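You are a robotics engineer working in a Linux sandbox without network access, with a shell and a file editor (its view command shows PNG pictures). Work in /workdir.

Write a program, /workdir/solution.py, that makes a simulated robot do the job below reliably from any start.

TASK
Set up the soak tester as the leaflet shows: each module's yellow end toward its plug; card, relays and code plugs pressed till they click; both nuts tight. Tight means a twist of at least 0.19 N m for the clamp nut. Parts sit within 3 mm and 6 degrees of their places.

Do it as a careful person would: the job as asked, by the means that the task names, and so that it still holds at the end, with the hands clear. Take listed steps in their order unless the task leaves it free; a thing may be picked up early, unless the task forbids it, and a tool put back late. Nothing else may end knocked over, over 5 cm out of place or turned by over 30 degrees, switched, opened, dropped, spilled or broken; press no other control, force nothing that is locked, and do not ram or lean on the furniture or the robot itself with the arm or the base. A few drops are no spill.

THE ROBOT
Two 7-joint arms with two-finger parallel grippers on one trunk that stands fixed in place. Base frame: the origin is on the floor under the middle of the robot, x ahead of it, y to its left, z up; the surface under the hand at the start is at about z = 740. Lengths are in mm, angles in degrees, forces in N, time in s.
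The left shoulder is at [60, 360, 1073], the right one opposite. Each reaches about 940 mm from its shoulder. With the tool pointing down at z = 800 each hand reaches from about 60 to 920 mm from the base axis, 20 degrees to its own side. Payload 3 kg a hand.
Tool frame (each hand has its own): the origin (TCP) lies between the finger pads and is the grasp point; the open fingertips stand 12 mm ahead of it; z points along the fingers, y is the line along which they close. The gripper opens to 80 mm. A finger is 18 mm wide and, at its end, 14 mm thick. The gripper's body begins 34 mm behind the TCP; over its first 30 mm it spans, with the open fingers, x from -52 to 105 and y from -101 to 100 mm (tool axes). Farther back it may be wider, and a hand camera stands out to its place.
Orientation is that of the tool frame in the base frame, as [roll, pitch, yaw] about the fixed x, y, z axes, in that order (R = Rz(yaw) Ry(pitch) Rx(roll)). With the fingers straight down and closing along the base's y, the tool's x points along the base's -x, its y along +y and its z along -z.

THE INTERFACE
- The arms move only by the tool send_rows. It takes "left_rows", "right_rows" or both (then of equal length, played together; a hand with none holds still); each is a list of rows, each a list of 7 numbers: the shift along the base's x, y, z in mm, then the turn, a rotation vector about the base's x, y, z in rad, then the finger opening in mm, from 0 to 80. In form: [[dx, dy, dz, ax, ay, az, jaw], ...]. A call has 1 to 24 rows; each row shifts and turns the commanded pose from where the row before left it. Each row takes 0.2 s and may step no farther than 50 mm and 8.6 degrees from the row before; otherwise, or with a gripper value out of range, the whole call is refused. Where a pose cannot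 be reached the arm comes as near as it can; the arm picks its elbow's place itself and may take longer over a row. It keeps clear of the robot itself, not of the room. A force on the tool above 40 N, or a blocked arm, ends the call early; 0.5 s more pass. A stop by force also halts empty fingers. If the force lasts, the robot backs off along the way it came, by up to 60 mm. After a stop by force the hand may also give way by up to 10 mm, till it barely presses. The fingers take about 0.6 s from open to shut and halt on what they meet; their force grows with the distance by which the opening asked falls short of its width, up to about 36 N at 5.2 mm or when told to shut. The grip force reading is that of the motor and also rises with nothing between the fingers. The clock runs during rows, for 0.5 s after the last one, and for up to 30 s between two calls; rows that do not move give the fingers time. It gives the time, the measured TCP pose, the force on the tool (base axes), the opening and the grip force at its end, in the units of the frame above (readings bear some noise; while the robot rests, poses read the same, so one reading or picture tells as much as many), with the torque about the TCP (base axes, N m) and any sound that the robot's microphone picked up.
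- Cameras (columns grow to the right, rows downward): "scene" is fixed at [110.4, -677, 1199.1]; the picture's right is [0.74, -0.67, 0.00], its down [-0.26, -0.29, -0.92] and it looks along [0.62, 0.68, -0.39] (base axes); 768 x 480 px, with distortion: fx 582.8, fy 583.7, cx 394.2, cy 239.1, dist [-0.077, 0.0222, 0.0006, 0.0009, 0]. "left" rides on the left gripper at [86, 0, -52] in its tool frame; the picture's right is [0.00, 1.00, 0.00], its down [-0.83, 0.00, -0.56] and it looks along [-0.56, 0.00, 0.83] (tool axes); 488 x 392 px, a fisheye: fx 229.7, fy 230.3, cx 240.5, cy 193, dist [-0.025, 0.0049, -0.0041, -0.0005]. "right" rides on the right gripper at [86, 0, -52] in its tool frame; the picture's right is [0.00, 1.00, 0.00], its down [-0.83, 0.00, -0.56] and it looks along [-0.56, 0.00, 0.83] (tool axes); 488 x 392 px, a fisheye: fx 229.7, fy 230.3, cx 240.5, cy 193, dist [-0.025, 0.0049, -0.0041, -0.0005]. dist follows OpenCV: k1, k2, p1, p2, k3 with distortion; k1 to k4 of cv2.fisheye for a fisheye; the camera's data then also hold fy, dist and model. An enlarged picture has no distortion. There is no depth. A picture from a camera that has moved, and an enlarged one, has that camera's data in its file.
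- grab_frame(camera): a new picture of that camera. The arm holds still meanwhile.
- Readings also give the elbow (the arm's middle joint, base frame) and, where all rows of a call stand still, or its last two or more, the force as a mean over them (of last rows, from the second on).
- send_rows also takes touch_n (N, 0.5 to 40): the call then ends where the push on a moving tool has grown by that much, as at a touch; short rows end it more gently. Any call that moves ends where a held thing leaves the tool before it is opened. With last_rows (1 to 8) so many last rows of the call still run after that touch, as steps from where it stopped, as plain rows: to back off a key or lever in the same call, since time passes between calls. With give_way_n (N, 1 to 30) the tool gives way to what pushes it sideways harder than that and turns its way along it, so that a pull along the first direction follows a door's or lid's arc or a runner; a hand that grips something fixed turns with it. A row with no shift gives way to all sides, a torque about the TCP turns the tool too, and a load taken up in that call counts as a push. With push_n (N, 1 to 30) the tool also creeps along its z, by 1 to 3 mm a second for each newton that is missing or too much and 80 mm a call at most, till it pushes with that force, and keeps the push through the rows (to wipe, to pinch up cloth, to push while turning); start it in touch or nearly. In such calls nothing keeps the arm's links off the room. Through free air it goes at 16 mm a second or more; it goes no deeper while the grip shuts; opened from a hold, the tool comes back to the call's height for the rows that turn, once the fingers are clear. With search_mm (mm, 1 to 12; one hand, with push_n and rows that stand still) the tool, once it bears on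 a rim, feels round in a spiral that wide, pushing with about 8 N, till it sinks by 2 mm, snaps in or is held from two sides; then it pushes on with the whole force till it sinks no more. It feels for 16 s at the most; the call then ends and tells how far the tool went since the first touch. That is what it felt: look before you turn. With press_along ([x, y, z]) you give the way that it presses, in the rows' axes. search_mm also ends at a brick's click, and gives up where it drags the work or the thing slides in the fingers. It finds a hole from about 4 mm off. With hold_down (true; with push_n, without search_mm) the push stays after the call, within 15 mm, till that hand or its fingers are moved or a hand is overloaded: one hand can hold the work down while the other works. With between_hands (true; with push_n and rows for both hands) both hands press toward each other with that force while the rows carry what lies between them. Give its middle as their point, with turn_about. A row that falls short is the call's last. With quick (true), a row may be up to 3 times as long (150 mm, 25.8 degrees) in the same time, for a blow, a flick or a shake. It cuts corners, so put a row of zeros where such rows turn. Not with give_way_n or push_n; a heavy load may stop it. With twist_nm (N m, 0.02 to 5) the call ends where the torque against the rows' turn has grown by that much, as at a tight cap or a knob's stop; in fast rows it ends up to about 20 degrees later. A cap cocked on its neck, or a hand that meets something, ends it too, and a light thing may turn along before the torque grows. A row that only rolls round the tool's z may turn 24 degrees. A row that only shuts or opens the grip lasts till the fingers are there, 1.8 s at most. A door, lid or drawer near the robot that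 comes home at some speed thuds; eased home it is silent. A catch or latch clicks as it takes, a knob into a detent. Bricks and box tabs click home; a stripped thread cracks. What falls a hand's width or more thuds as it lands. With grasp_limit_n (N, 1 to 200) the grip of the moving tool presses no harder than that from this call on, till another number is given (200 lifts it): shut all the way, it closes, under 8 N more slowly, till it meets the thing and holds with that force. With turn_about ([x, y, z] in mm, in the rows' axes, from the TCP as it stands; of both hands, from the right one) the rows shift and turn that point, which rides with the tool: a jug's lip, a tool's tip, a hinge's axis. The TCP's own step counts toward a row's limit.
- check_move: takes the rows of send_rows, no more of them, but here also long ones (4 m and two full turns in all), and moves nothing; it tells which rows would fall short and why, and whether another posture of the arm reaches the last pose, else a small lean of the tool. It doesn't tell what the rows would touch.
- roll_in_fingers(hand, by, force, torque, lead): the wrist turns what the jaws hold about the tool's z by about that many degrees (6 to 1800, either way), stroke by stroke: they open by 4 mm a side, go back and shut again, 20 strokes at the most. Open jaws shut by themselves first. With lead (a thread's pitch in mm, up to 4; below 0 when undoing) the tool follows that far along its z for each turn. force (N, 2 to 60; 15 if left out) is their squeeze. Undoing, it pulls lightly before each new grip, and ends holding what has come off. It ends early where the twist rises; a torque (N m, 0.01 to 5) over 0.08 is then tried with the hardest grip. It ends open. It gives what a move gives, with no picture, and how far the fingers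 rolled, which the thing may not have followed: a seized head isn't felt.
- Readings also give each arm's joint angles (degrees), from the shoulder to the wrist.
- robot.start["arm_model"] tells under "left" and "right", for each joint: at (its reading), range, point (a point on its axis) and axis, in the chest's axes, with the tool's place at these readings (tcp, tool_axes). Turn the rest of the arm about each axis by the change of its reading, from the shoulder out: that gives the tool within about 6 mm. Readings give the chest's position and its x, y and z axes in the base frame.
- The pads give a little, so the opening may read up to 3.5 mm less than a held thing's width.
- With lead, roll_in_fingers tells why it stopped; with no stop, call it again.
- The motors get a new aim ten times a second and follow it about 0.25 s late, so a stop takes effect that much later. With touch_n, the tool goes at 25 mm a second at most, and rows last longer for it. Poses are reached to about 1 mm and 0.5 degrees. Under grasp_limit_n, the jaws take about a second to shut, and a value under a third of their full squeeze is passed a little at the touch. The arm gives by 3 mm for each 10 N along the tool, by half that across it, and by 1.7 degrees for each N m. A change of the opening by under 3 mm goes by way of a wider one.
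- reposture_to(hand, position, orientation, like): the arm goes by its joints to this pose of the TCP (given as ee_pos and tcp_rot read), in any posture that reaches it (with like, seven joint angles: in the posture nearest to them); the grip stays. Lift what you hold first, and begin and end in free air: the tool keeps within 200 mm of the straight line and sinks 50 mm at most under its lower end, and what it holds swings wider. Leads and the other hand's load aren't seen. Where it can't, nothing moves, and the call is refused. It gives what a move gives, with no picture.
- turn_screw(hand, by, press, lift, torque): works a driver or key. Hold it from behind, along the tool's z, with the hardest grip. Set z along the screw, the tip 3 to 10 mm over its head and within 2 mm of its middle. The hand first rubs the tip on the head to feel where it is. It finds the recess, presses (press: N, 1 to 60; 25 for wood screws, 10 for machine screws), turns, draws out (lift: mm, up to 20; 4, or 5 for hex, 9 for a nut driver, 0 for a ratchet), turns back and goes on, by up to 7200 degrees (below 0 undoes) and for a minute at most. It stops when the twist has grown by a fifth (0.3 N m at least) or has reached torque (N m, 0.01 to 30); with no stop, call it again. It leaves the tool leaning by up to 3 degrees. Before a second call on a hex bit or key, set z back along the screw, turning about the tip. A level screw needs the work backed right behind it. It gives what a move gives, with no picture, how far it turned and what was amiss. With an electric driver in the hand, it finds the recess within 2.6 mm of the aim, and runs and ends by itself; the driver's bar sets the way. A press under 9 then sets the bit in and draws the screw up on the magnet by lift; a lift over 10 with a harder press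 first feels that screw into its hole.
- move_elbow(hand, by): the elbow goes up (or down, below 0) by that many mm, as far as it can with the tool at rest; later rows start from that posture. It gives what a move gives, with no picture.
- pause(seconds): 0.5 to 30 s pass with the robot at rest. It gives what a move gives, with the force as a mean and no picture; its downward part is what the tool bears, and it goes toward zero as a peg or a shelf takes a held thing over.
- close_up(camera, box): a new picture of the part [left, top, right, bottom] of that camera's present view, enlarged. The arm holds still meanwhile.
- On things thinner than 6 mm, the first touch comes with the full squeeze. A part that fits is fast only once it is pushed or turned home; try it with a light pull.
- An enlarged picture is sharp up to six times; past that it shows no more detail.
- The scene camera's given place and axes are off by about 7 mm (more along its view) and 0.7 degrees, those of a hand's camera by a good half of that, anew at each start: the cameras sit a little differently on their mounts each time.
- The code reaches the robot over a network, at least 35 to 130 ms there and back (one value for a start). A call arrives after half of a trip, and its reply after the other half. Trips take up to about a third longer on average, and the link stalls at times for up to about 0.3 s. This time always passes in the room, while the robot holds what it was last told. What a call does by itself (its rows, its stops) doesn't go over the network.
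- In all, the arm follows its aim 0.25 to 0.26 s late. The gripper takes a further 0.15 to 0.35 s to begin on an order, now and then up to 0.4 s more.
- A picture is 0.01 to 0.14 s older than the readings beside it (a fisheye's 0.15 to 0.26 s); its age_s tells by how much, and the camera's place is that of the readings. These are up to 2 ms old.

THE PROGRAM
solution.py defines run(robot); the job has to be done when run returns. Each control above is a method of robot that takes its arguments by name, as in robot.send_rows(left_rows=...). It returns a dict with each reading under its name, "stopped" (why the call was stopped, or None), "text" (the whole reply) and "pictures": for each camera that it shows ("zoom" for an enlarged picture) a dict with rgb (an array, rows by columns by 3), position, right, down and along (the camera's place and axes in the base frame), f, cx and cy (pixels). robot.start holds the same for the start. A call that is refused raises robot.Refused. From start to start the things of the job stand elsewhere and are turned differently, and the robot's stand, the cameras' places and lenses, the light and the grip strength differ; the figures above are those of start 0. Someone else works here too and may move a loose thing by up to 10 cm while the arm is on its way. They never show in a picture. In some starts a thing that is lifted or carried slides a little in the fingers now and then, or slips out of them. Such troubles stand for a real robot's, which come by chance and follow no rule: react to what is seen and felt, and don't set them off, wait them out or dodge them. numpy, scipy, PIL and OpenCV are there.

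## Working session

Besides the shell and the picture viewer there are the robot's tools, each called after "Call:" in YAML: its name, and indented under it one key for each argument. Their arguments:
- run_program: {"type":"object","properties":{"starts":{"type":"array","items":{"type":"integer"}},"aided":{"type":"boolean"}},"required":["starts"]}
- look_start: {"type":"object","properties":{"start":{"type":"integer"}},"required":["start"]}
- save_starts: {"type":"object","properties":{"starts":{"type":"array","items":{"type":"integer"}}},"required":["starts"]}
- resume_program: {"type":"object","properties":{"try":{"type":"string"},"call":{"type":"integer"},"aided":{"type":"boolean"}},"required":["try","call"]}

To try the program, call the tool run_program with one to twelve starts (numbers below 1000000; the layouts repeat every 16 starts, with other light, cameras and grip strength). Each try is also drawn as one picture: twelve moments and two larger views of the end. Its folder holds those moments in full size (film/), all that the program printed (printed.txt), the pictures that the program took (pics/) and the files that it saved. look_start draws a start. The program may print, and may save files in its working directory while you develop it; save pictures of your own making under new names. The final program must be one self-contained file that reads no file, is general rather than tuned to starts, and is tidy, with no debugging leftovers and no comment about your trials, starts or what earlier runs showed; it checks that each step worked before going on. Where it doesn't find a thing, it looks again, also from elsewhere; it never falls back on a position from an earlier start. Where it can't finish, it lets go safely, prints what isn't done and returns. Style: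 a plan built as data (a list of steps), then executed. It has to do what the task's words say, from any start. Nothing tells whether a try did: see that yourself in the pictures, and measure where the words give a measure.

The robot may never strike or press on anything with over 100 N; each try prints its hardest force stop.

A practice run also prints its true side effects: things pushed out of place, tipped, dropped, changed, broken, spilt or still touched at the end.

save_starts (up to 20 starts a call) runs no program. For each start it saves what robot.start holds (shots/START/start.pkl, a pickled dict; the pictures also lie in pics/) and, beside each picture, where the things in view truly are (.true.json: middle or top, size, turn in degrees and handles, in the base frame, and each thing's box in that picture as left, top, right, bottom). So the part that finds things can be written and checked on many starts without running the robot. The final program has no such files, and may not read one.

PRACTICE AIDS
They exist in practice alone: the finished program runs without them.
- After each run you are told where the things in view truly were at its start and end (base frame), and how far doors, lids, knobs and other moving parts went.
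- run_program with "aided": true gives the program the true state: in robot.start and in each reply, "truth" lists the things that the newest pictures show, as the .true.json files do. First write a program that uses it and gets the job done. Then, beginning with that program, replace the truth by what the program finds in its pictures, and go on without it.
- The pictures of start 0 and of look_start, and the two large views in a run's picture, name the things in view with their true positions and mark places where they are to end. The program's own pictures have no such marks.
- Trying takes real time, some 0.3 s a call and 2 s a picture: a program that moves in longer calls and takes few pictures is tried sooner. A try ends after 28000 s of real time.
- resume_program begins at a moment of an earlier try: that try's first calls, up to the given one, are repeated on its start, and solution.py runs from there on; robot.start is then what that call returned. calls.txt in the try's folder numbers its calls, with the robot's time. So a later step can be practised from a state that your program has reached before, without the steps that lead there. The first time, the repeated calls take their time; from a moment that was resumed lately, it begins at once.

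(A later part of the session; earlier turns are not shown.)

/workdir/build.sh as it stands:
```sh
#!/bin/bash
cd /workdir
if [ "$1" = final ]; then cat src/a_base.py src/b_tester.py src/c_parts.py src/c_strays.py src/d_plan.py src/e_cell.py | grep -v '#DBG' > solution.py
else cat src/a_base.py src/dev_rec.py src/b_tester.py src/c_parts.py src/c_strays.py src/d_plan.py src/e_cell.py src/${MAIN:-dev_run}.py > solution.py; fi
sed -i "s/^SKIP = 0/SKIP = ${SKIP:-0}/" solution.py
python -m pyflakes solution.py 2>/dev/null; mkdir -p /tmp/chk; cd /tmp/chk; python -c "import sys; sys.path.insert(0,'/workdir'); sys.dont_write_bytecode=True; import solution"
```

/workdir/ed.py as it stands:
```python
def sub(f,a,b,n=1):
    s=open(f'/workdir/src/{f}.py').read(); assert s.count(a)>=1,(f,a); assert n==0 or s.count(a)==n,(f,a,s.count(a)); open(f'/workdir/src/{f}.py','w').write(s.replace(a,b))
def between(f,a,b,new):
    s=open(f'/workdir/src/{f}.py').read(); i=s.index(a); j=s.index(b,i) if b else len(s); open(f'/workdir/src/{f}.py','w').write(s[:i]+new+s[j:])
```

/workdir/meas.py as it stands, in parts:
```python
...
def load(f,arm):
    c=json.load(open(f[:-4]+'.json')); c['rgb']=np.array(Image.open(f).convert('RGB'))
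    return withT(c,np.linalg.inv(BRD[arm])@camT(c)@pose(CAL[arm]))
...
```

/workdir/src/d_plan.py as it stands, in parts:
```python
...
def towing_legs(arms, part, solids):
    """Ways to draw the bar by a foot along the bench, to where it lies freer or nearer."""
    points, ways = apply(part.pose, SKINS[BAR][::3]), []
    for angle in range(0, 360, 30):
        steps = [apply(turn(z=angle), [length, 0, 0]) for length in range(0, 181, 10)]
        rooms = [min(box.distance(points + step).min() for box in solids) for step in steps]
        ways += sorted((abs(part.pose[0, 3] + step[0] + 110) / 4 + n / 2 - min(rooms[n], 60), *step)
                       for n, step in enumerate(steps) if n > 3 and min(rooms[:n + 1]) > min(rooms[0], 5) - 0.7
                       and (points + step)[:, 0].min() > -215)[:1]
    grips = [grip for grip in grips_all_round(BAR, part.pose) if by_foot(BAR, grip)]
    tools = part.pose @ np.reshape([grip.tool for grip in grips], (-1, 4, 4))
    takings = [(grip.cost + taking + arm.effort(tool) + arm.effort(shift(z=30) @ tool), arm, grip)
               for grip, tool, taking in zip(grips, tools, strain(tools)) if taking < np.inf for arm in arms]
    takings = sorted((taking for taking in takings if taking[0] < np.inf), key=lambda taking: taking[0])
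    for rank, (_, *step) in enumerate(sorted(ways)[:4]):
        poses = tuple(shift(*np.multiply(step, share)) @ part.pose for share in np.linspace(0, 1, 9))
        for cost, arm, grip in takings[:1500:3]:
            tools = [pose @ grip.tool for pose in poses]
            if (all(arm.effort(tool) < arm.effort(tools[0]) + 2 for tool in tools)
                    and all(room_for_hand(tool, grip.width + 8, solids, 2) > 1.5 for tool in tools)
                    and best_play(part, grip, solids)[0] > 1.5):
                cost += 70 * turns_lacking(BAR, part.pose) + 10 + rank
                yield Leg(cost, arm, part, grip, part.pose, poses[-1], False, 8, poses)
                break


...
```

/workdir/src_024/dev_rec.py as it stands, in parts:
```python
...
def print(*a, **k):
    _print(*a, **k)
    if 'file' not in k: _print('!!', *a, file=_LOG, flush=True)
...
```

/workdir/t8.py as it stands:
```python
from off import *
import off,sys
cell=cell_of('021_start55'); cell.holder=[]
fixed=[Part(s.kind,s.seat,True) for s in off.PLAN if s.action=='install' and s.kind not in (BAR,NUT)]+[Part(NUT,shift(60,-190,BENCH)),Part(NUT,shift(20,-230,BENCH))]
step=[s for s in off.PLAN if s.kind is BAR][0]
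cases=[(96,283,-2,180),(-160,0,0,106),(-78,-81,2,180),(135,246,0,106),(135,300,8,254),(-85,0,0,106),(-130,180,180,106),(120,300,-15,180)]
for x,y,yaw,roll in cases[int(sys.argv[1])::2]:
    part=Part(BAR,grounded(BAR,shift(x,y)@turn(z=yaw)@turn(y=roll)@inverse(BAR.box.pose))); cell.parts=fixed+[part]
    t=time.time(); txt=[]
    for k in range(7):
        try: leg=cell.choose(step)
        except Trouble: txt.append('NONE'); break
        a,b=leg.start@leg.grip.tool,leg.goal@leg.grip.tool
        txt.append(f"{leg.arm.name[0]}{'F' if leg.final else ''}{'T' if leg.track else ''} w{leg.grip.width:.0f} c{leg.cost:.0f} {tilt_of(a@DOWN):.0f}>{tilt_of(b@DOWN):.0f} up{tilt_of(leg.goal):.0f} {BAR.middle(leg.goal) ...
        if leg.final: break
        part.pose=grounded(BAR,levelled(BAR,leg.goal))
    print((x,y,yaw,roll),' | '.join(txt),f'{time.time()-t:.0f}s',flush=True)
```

```bash
cd /workdir; python - <<'E'
import json,numpy as np,cv2
c=json.load(open('start0/pics/000_scene.json'))
K=np.array([[c['f'],0,c['cx']],[0,c.get('fy',c['f']),c['cy']],[0,0,1]])
for px in [(390,158),(300,177),(215,197),(620,460),(767,300),(100,165)]:
    u=cv2.undistortPoints(np.array([[px]],float),K,np.array(c['dist']))[0,0]
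    d=u[0]*np.array(c['right'])+u[1]*np.array(c['down'])+np.array(c['along']); p=np.array(c['position'])
    print(px,(p+d*(740-p[2])/d[2]).round())
E
sed -n 1,471p src/a_base.py
```

```text
(390, 158) [1237.  579.  740.]
(300, 177) [932. 600. 740.]
(215, 197) [686. 604. 740.]
(620, 460) [ 607. -492.  740.]
(767, 300) [1117. -485.  740.]
(100, 165) [ 567. 1110.  740.]
"""Sets up the soak tester: sockets, modules, card, relays, code plugs, clamp bar and nuts.

Lengths are in mm and angles in degrees; poses are 4 x 4 matrices. Once an arm has found the tester
it works in the tester's frame: on the circuit board, in the middle of the row of sockets, with x
toward the card slot and y to the left. A part's frame lies in the middle of its underside and is
parallel to the tester's when the part is seated.
"""
from collections import defaultdict
from contextlib import suppress
from dataclasses import dataclass, replace
from functools import cache
from itertools import combinations, islice, product
from math import acos, asin, atan2, cos, degrees, hypot, sin

import cv2
import numpy as np
from scipy.ndimage import gaussian_filter1d
from scipy.optimize import least_squares
from scipy.spatial import ConvexHull
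from scipy.spatial.transform import Rotation


class Trouble(Exception):
    """A step went wrong in a way that another attempt may mend."""


class OutOfReach(Trouble):
    """An arm fell short of a pose."""


# Pictures that show too little to compute with are a setback like any other.
SETBACKS = (Trouble, ValueError, cv2.error)


# ---------------------------------------------------------------- geometry

def shift(x=0.0, y=0.0, z=0.0):
    pose = np.eye(4)
    pose[:3, 3] = x, y, z
    return pose


def turn(x=0.0, y=0.0, z=0.0):
    """The pose for a rotation vector in degrees."""
    pose = np.eye(4)
    pose[:3, :3] = cv2.Rodrigues(np.radians([x, y, z]))[0]
    return pose


def nudge(v):
    return shift(*v[:3]) @ turn(*v[3:6])


def inverse(pose):
    return np.linalg.inv(pose)


def apply(pose, points):
    return np.asarray(points, float) @ pose[:3, :3].T + pose[:3, 3]


def turn_of(pose):
    return np.degrees(Rotation.from_matrix(pose[:3, :3]).as_rotvec())


def wrap(angle, middle=0.0, period=360.0):
    return (angle - middle + period / 2) % period - period / 2 + middle


def yaw_of(pose):
    return np.degrees(np.arctan2(pose[1, 0] - pose[0, 1], pose[0, 0] + pose[1, 1]))


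def tilt_of(pose):
    return np.degrees(np.arccos(np.clip(pose[2, 2], -1, 1)))


def gap(a, b):
    return np.linalg.norm(a[:3, 3] - b[:3, 3])


def angle_between(a, b):
    return np.linalg.norm(turn_of(inverse(a) @ b))


def rect(x, y, sx, sy):
    return np.array([[-1, -1], [1, -1], [1, 1], [-1, 1]]) * [sx / 2, sy / 2] + [x, y]


def circle(x, y, diameter, n=24):
    a = np.arange(n) * 2 * np.pi / n
    return np.c_[np.cos(a), np.sin(a)] * diameter / 2 + [x, y]


def prism(outline, *heights):
    return np.vstack([np.c_[outline, np.full(len(outline), float(z))] for z in heights])


@dataclass
class Box:
    """A solid block; its upright edges may be rounded."""
    pose: np.ndarray
    half: np.ndarray
    radius: float = 0.0

    def at(self, pose):
        return Box(pose @ self.pose, self.half, self.radius)

    def corners(self):
        return apply(self.pose, np.array(list(product((-1, 1), repeat=3))) * self.half)

    def local(self, points):
        return (points - self.pose[:3, 3]) @ self.pose[:3, :3]

    def distance(self, points):
        """How far each point is outside the block; below zero within it."""
        q = np.abs(self.local(points)) - self.half + [self.radius, self.radius, 0]
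        across = np.hypot(*np.maximum(q[:, :2], 0).T) + np.minimum(q[:, :2].max(1), 0) - self.radius
        return np.hypot(np.maximum(across, 0), np.maximum(q[:, 2], 0)) + np.minimum(np.maximum(across, q[:, 2]), 0)

    def entry(self, eye, points, grow):
        """Where each ray from the eye enters the block, as a share of the way to its point."""
        start = self.local(eye)
        way = self.local(points) - start + 1e-9
        half = np.maximum(self.half + grow - np.array([0.2, 0.2, 0]) * self.radius, 0.1)
        a, b = (-half - start) / way, (half - start) / way
        near, far = np.minimum(a, b).max(1), np.maximum(a, b).min(1)
        return np.where((near < far) & (near > 0), near, np.inf)


def block(x, y, sx, sy, low, high):
    return Box(shift(x, y, (low + high) / 2), np.array([sx, sy, high - low]) / 2)


def post(x, y, diameter, low, high):
    return Box(shift(x, y, (low + high) / 2), np.array([diameter, diameter, high - low]) / 2, diameter / 2)


# ---------------------------------------------------------------- the hand

DOWN = np.diag([-1.0, 1.0, -1.0, 1.0])
MOUNT = np.array([[0, -0.82667, -0.56269, 86.3], [1, 0, 0, 0], [0, -0.56269, 0.82667, -51.5], [0, 0, 0, 1]])
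TIP = 12.0
PALM = [block(0, 0, 42, 204, -120, -34), block(-41.5, 0, 23, 36, -82, -44), block(93, 0, 38, 36, -84, -46)]
WRIST = post(0, 0, 100, -210, -115)


def tool_pose(position, yaw=0.0, lean=0.0):
    """Fingers down, turned by yaw; a positive lean swings them away from the camera's side."""
    return shift(*position) @ turn(z=yaw) @ turn(y=-lean) @ DOWN


def fingers(opening):
    """The blocks of both fingers in the tool's frame: the pad, and the shank that slants outward."""
    steps = ((18, 0, 14.5, -6, TIP), (21, 0, 20, -16, -6), (21, 4, 26.5, -34, -16))
    return [block(0, side * (opening + inner + outer) / 2, width, outer - inner, low, high)
            for side in (-1, 1) for width, inner, outer, low, high in steps]


# ---------------------------------------------------------------- pictures

class View:
    """A picture, with the poses of its camera and of the hand that carries it."""

    def __init__(self, picture, arm):
        self.data = picture
        self.gain = arm.gain  #DBG
        self.rgb = np.asarray(picture['rgb'], np.float32) * np.asarray(arm.gain, np.float32)
        u, _, vt = np.linalg.svd(np.stack([picture['right'], picture['down'], picture['along']], 1))
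        given = shift(*picture['position'])
        given[:3, :3] = u @ vt
        self.given = inverse(arm.frame) @ given
        self.camera = self.given @ arm.correction
        self.tool = self.given @ inverse(MOUNT)
        self.opening = float(arm.reading('width'))
        self.size = np.array(self.rgb.shape[1::-1])
        self._tones, self._colours = {}, None

    @property
    def eye(self):
        return self.camera[:3, 3]

    def project(self, points, camera=None):
        camera = self.camera if camera is None else camera
        p = (np.atleast_2d(points) - camera[:3, 3]) @ camera[:3, :3]
        d = self.data
        if d.get('model') == 'fisheye':
            r = np.maximum(np.hypot(p[:, 0], p[:, 1]), 1e-9)
            t = np.minimum(np.arctan2(r, p[:, 2]), 1.5)
            scale = t * np.polyval([*d['dist'][::-1], 1], t * t) / r
        else:
            scale = 1 / np.maximum(p[:, 2], 1.0)
        return p[:, :2] * scale[:, None] * [d['f'], d.get('fy', d['f'])] + [d['cx'], d['cy']]

    def on_level(self, pixels, z):
        """The points at height z that these pixels show."""
        d = self.data
        q = (np.atleast_2d(pixels) - [d['cx'], d['cy']]) / [d['f'], d.get('fy', d['f'])]
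        if d.get('model') == 'fisheye':
            t = r = np.maximum(np.hypot(*q.T), 1e-9)
            for _ in range(4):
                t = r / np.polyval([*d['dist'][::-1], 1], t * t)
            q = q * (np.tan(np.minimum(t, 1.5)) / r)[:, None]
        rays = np.c_[q, np.ones(len(q))] @ self.camera[:3, :3].T
        return self.eye + rays * ((z - self.eye[2]) / np.minimum(rays[:, 2], -1e-3))[:, None]

    def inside(self, pixels, margin=0.0):
        return np.all((pixels >= margin) & (pixels <= self.size - 1 - margin), axis=-1)

    def pixels_per_mm(self, point):
        p = (point - self.eye) @ self.camera[:3, :3]
        return self.data['f'] / max(np.linalg.norm(p) if self.data.get('model') == 'fisheye' else p[2], 1.0)

    def hand(self):
        return [box.at(self.tool) for box in fingers(self.opening) + PALM[:1]]

    def tone(self, weights):
        if weights not in self._tones:
            self._tones[weights] = self.rgb @ np.array(weights, np.float32)
        return self._tones[weights]

    def colour(self, name):
        """A mask of the pixels that have this colour; the bench is mid grey."""
        if self._colours is None:
            hue, chroma, value = cv2.split(cv2.cvtColor(cv2.GaussianBlur(self.rgb, (0, 0), 0.8), cv2.COLOR_RGB2HSV))
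            hue, lit = wrap(hue, 150), value > 45
            cell = max(1.0, 4 * self.pixels_per_mm(self.on_level(self.size / 2, 0)[0]))
            coarse = cv2.resize(np.minimum(value, 255).astype(np.uint8), None, fx=1 / cell, fy=1 / cell)
            around = cv2.resize(cv2.medianBlur(coarse, 15), value.shape[::-1])
            dusky = (hue < 100) & (chroma > 0.06) & (value < 0.97 * around)
            self._colours = {
                'red': (np.abs(hue + 2) < 11) & (chroma > 0.42) & lit,
                'orange': (np.abs(hue - 19) < 10) & (chroma > 0.42) & lit,
                'tan': (np.abs(hue - 39) < 11) & (chroma > 0.2) & (chroma < 0.6) & (value > 65),
                'yellow': (np.abs(hue - 47) < 11) & (chroma > 0.52) & lit,
                'gold': cv2.dilate(np.uint8((np.abs(hue - 42) < 15) & (chroma > 0.3) & lit), np.ones((7, 7))),
                'green': (np.abs(hue - 140) < 35) & (chroma > 0.3) & (value > 25),
                'blue': (np.abs(hue - 218) < 20) & (chroma > 0.42) & (value > 30),
                'black': (value < 58) & (chroma * value < 22),
                'steel': (chroma * value < 26) & ((value < 55) | dusky),
                'white': cv2.morphologyEx(np.uint8((value > 1.22 * around) & (chroma < 0.17)), cv2.MORPH_OPEN,
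                                          cv2.getStructuringElement(cv2.MORPH_ELLIPSE, (int(cell) | 1,) * 2))}
        return self._colours[name].astype(np.uint8)

    def covered(self, boxes):
        """A mask of the pixels that these blocks cover."""
        mask = np.zeros(self.rgb.shape[:2], np.uint8)
        for box in boxes:
            corners = box.corners()
            if ((corners - self.eye) @ self.camera[:3, 2]).max() > 20:
                pixels = np.clip(self.project(corners), -9999, 9999).astype(np.int32)
                cv2.fillConvexPoly(mask, cv2.convexHull(pixels), 1)
        return mask

    def profiles(self, weights, pixels, normals, offsets, half_width=2.0):
        """The tone along each normal, averaged over a short stretch of the edge."""
        along = normals[:, ::-1] * [-1, 1]
        side = np.linspace(-half_width, half_width, 5)
        q = (pixels[:, None, None] + normals[:, None, None] * offsets[:, None, None]
             + along[:, None, None] * side[:, None]).astype(np.float32).reshape(len(pixels), -1, 2)
        values = cv2.remap(self.tone(weights), q[..., 0], q[..., 1], cv2.INTER_LINEAR,
                           borderMode=cv2.BORDER_REPLICATE)
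        return values.reshape(len(pixels), len(offsets), -1).mean(2)

    def flat(self, plane, xs, ys):
        """The picture laid flat on a plane's x-y grid, and where on that grid it shows anything."""
        x, y = np.meshgrid(xs, ys, indexing='ij')
        q = self.project(apply(plane, np.c_[x.ravel(), y.ravel(), np.zeros(x.size)]))
        q = np.clip(q, -50, 2000).astype(np.float32).reshape(*x.shape, 2)
        return cv2.remap(self.rgb, q[..., 0], q[..., 1], cv2.INTER_LINEAR), self.inside(q, 1)


def peaks(response, offsets):
    """For each row: the offset of the highest value, that value, and whether it is a true peak."""
    rows = np.arange(len(response))
    i = np.clip(response.argmax(1), 1, len(offsets) - 2)
    a, b, c = response[rows, i - 1], response[rows, i], response[rows, i + 1]
    true = (b >= a) & (b >= c)
    part = np.where(true, (a - c) / (2 * (a - 2 * b + c) - 1e-9), 0)
    return offsets[i] + part * (offsets[1] - offsets[0]), b, true


# ---------------------------------------------------------------- arms

SCATTER = 0.3
UPPER_ARM, FOREARM, FOREARM_DIP, WRIST_OFFSET, HAND_LENGTH = 326.6, 392.8, 0.2116, 88.0, 207.0
PARKING, POSTURE = (690, 550, 950), (-17, 28, 0, 98, 0, 54, -17)


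class Arm:
    """One arm with its gripper and camera. Its poses are those that its camera's data give.

    Rows are steps from the commanded pose, which no reading tells: the aim is the estimate of it,
    and the doubt that estimate's variance. The tool comes to rest within SCATTER of it.
    """

    def __init__(self, robot, name):
        self.robot, self.name = robot, name
        self.side = 1 if name == 'left' else -1
        self.frame, self.correction, self.gain = np.eye(4), np.eye(4), np.ones(3)
        self.shoulder = np.array([60.0, 360.0 * self.side, 1073.0])
        self.reply = robot.start
        self.jaw, self.overhang, self.heard, self.keeps_level = 80.0, 0.0, '', False
        self.bias, self.bias_count, self.mishaps = np.zeros(3), 0, []
        self.first_picture = robot.start['pictures'][name]
        self.view_of(self.first_picture)
        self.aim, self.doubt = self.pose, SCATTER ** 2

    def work_in(self, frame):
        """From now on poses are taken in this frame."""
        self.frame, self.aim = self.frame @ frame, inverse(frame) @ self.aim
        self.shoulder = apply(inverse(frame), self.shoulder)

    def reading(self, what):
        return np.array(self.reply[f'{self.name}_{what}'], float)

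    @property
    def pose(self):
        pose = shift(*(self.reading('ee_pos') + self.bias))
        pose[:3, :3] = Rotation.from_euler('xyz', self.reading('tcp_rot'), degrees=True).as_matrix()
        return inverse(self.frame) @ pose

    def view_of(self, picture):
        view = View(picture, self)
        self.bias_count = min(self.bias_count + 1, 12)
        self.bias = self.bias + self.frame[:3, :3] @ (view.tool - self.pose)[:3, 3] / self.bias_count
        return view

    def picture(self):
        return self.view_of(self.robot.grab_frame(camera=self.name)['pictures'][self.name])

    def lens(self, tool):
        """A stand-in view with this camera's lens, for telling where things will show."""
        view = View(self.first_picture, self)
        view.tool, view.camera = tool, tool @ MOUNT @ self.correction
        return view

    def close_up(self, points, margin=8.0):
        """An enlarged picture of these points."""
        lens = self.lens(self.pose)
        q = np.clip(lens.project(points), 0, lens.size)
        half = int(np.clip(np.ptp(q, axis=0).max() / 2 + margin, 41, 150))
        middle = np.clip((q.min(0) + q.max(0)) // 2, half, lens.size - half)
        box = [int(v) for v in (*(middle - half), *(middle + half))]
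        return self.view_of(self.robot.close_up(camera=self.name, box=box)['pictures']['zoom'])

    def joints(self, pose):
        """With the elbow up at a pose: how far the wrist is from the shoulder, and its three angles."""
        along = pose[:3, 2]
        flange = forearm = pose[:3, 3] - HAND_LENGTH * along - self.shoulder
        for _ in range(3):
            offset = forearm - forearm @ along * along
            x, y, z = flange - WRIST_OFFSET * offset / (hypot(*offset) + 1e-9)
            length, bearing = hypot(x, y, z), atan2(y, x)
            opening = acos(min((FOREARM ** 2 + length ** 2 - UPPER_ARM ** 2) / (2 * FOREARM * length), 1))
            rise = asin(z / length) - opening - FOREARM_DIP
            forearm = np.array([cos(rise) * cos(bearing), cos(rise) * sin(bearing), sin(rise)])
        under = along @ [sin(rise) * cos(bearing), sin(rise) * sin(bearing), -cos(rise)]
        roll = atan2(along @ [-sin(bearing), cos(bearing), 0], under)
        spin = self.side * atan2(-forearm @ pose[:3, 1], -forearm @ pose[:3, 0])
        return length, degrees(roll), degrees(acos(min(forearm @ along, 1))), wrap(degrees(spin), -45)

    def effort(self, pose):
        """What speaks against a pose: a stretched arm, a wrist that is straight or near its stops, and
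        that something has gone wrong there before. It is infinite out of reach."""
        length, roll, bend, spin = self.joints(pose)
        if length > 709 or abs(roll) > 125 or bend < 12 or not -185 < spin < 105:
            return np.inf
        excess = ((length - 700) / 6, (abs(roll) - 85) / 15, (30 - bend) / 5, (abs(spin + 40) - 125) / 10)
        return (sum(max(e, 0) ** 2 for e in excess)
                + 8 * sum(gap(pose, other) < 12 and angle_between(pose, other) < 12 for other in self.mishaps))

    def reaches(self, pose):
        return self.effort(pose) < np.inf

    def contorted(self, limit):
        """Whether the elbow has worked its way round past the limit, or the wrist is bent backward."""
        joints = self.reading('joint angles')
        return abs(joints[2]) > limit or joints[5] < 0

    def stroke(self, pose):
        """The turns about the vertical, from a pose, that make up the wrist's longest clockwise stroke."""
        middle = -58 * self.side - yaw_of(pose @ DOWN)
        return middle + np.linspace(125, -125, 22)

    def heading(self, pose):
        """The tool's yaw, counted so that it runs through the wrist's range without a jump."""
        _, _, bend, spin = self.joints(pose)
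        return wrap(yaw_of(pose @ DOWN), self.side * (spin if bend > 12 else -50))

    def between(self, a, b, fractions):
        """Poses on the way from a to b; the wrist turns the way round that its range allows.

        The hand's lean swivels along with it if a load has to stay level.
        """
        yaws, share = [self.heading(a), self.heading(b)], float(self.keeps_level)
        tilts = [turn_of(turn(z=-share * yaw) @ p @ DOWN @ turn(z=(share - 1) * yaw)) for p, yaw in zip((a, b), yaws)]
        ends = np.c_[[a[:3, 3], b[:3, 3]], tilts, yaws]
        return [shift(*v[:3]) @ turn(z=share * v[6]) @ turn(*v[3:6]) @ turn(z=(1 - share) * v[6]) @ DOWN
                for v in (ends[0] + (ends[1] - ends[0]) * f for f in fractions)]

    def path(self, goals, step):
        """Poses through the goals in turn, with a soft start and stop on the longer legs."""
        poses, start = [], self.aim
        for goal in goals:
            way = self.between(start, goal, np.linspace(0, 1, 5))
            angle = sum(angle_between(p, q) for p, q in zip(way, way[1:]))
            n = int(np.ceil(max(gap(start, goal) / step, angle / 7.5, 1)))
            sizes = np.r_[0.4, np.ones(n), 0.4] if step > 10 and n > 1 else np.ones(n)
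            poses += self.between(start, goal, np.cumsum(sizes) / sizes.sum())
            start = goal
        return poses

    def command(self, name, **arguments):
        try:
            self.reply = getattr(self.robot, name)(**arguments)
        except self.robot.Refused as refusal:
            raise Trouble(f'a move was refused: {refusal}') from None
        self.heard += str(self.reply.get('heard', ''))

    def restart(self):
        """After a stop the robot goes on from where the tool stands."""
        self.aim, self.doubt = self.pose, SCATTER ** 2

    def play(self, poses, **options):
        """Sends the poses as rows. Returns why they were stopped, or None."""
        axes = self.frame[:3, :3]
        for first in range(0, len(poses), 24):
            batch = poses[first:first + 24]
            rows = [np.r_[axes @ (b - a)[:3, 3], axes @ np.radians(turn_of(b @ inverse(a))), self.jaw]
                    for a, b in zip([self.aim, *batch], batch)]
            self.command('send_rows', **{f'{self.name}_rows': (np.round(rows, 6) + 0.0).tolist()}, **options)
            self.aim = batch[-1]
            if self.reply['stopped'] or 'out of reach' in self.reply['text']:
                self.restart()
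                return self.reply['stopped'] or 'out of reach'
        return None

    def move(self, *goals, step=40.0, jaw=None, **options):
        """Goes through free air and comes to rest; the readings then refine the aim."""
        self.jaw = self.jaw if jaw is None else float(np.clip(jaw, 0, 80))
        self.doubt += 0.005 + 0.3 * min(gap(self.aim, goals[-1]) / 200, 1)
        poses = self.path(goals, step)
        stopped = self.play(poses + poses[-1:] * 2, **options)
        if stopped:
            raise (OutOfReach if stopped == 'out of reach' else Trouble)(f'the {self.name} arm was stopped: {stopped}')
        if np.linalg.norm(self.reading('wrist_force')) < 4:
            share = self.doubt / (self.doubt + SCATTER ** 2) if gap(self.aim, self.pose) < 2 else 1
            self.aim, self.doubt = self.between(self.aim, self.pose, [share])[0], share * SCATTER ** 2

    def feel(self, depth, force, step=1.0):
        """Goes straight down by depth or until the push has grown by force, and eases the push.

        Tells whether it met something.
        """
        start, doubt = self.aim, self.doubt
        n = int(np.ceil(max(depth, step) / step))
        stopped = self.play([shift(z=-depth * (k + 1) / n) @ start for k in range(n)], touch_n=force)
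        if stopped and 'as much as was asked' not in stopped:
            raise Trouble(f'the {self.name} arm was stopped: {stopped}')
        here = shift(z=self.pose[2, 3] - start[2, 3]) @ start
        if stopped:
            self.aim, self.doubt = here, doubt
        elif here[2, 3] > self.aim[2, 3] + 1.2:
            self.play([here, here])
        return self.aim is here

    def set_jaw(self, opening):
        self.jaw, self.keeps_level = float(np.clip(opening, 0, 80)), False
        self.play([self.aim] * 5)
        return float(self.reading('width'))
```

```bash
cd /workdir; python - <<'E'
from ed import *
sub('d_plan',"""and (points + step)[:, 0].min() > -215)[:1]""","""and (points + step)[:, 0].min() > -215 and np.abs(points + step)[:, 1].max() < 570)[:1]""")
E
./build.sh; sed -i 's/^cases=.*/cases=[(96,283,-2,180),(135,246,0,106)]/' t8.py; (timeout 500 python t8.py 0 > /tmp/t80.txt 2>&1 &); timeout 500 python t8.py 1; ./build.sh final; python unused.py; wait; sleep 100; cat /tmp/t80.txt; sed -n 80,140p off.py
```

```text
(135, 246, 0, 106) lT w24 c94 24>24 up106 [135. 206.] | lT w24 c93 25>25 up105 [135. 386.] | lT w24 c99 25>25 up105 [105. 334.] | lT w24 c94 15>15 up105 [ 50. 429.] | lT w24 c91 0>0 up105 [-90. 429.] | l w10 c84 15>0 up90 [-50. 280.] | lT w24 c31 30>53 up22 [-63. 258.] 56s
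once only: ['__post_init__', 'run']
undefined: set()
long: []
    return out
def im8(v,size=None):
    im=np.clip(v.rgb,0,255).astype(np.uint8)[::-1,::-1]
    return im if size is None else cv2.resize(im,(size,size),interpolation=cv2.INTER_AREA)
def pick(d,want,names=None):
    R=records(d); out=[]
    with open(sorted(glob.glob(f'runs/{d}*'))[0]+'/dump.pkl','rb') as f:
        while True:
            try: tag,name,vs,pose=pickle.load(f)
            except EOFError: return out
            if tag not in want or names and name not in names: continue
            views=[]
            for call,cam,tool,op,gain in vs:
                v=View(pic(R,call),FakeArm(np.eye(4),np.eye(4),gain,op)); v.camera,v.tool=cam,tool; v.call=call; v.arm=R[call][1]['camera']; views.append(v)
            out.append((tag,KN[name],views,pose))
def tile(v,items=(),solids=(),size=300): return cv2.resize(draw(v,items,solids),(size,size),interpolation=cv2.INTER_AREA)
def unpack(vs):
    out=[]
    for data,jpg,cam,tool,op,gain in vs:
        v=View({**data,'rgb':cv2.imdecode(jpg,1)},FakeArm(np.eye(4),np.eye(4),gain,op)); v.camera,v.tool=cam,tool; out.append(v)
    return out
def png(d,name):
    f=f'runs/{d}/pics/{name}'; c=json.load(open(f+'.json')); c['rgb']=np.array(Image.open(f+'.png').convert('RGB')); return c
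def pngs(d): return sorted((os.path.basename(f)[:-4] for f in glob.glob(f"runs/{d}/pics/*.png")),key=lambda x:int(x.split("_")[0]))
import os
def replay_arms(d):
    fn=f'/tmp/arms_{d}.pkl'
    if os.path.exists(fn): return {k:FakeArm(*v) for k,v in pickle.load(open(fn,'rb')).items()}
    N=pngs(d); out={}
    for arm in ('left','right'):
        W=[k for k,x in enumerate(N) if x.endswith(arm) and x[:3]!='000'][:2]
        a=FakeArm(np.eye(4),np.eye(4)); a.gain=bench_gain(View(png(d,N[W[0]]),a))
        T=find_tester(View(png(d,N[W[1]]),a)); a.frame=T; S=[]
        for x in N[W[1]+1:W[1]+11]:
            v=View(png(d,x),a); S.append((v,measure_outlines(v)))
        c,t,e=solve_mount(S); out[arm]=(c,T@t,a.gain)
    pickle.dump(out,open(fn,'wb')); return replay_arms(d)
def ordered(d): return sorted(pngs(d),key=lambda x:int(x.split('_')[0]))
def rgb8(v): return np.clip(v.rgb,0,255).astype(np.uint8)
```

```bash
cd /workdir; cat /tmp/t80.txt; grep -c DBG solution.py; cp solution.py keep/final_025.py; rm -rf src_025; cp -r src src_025
```

```text
0
```

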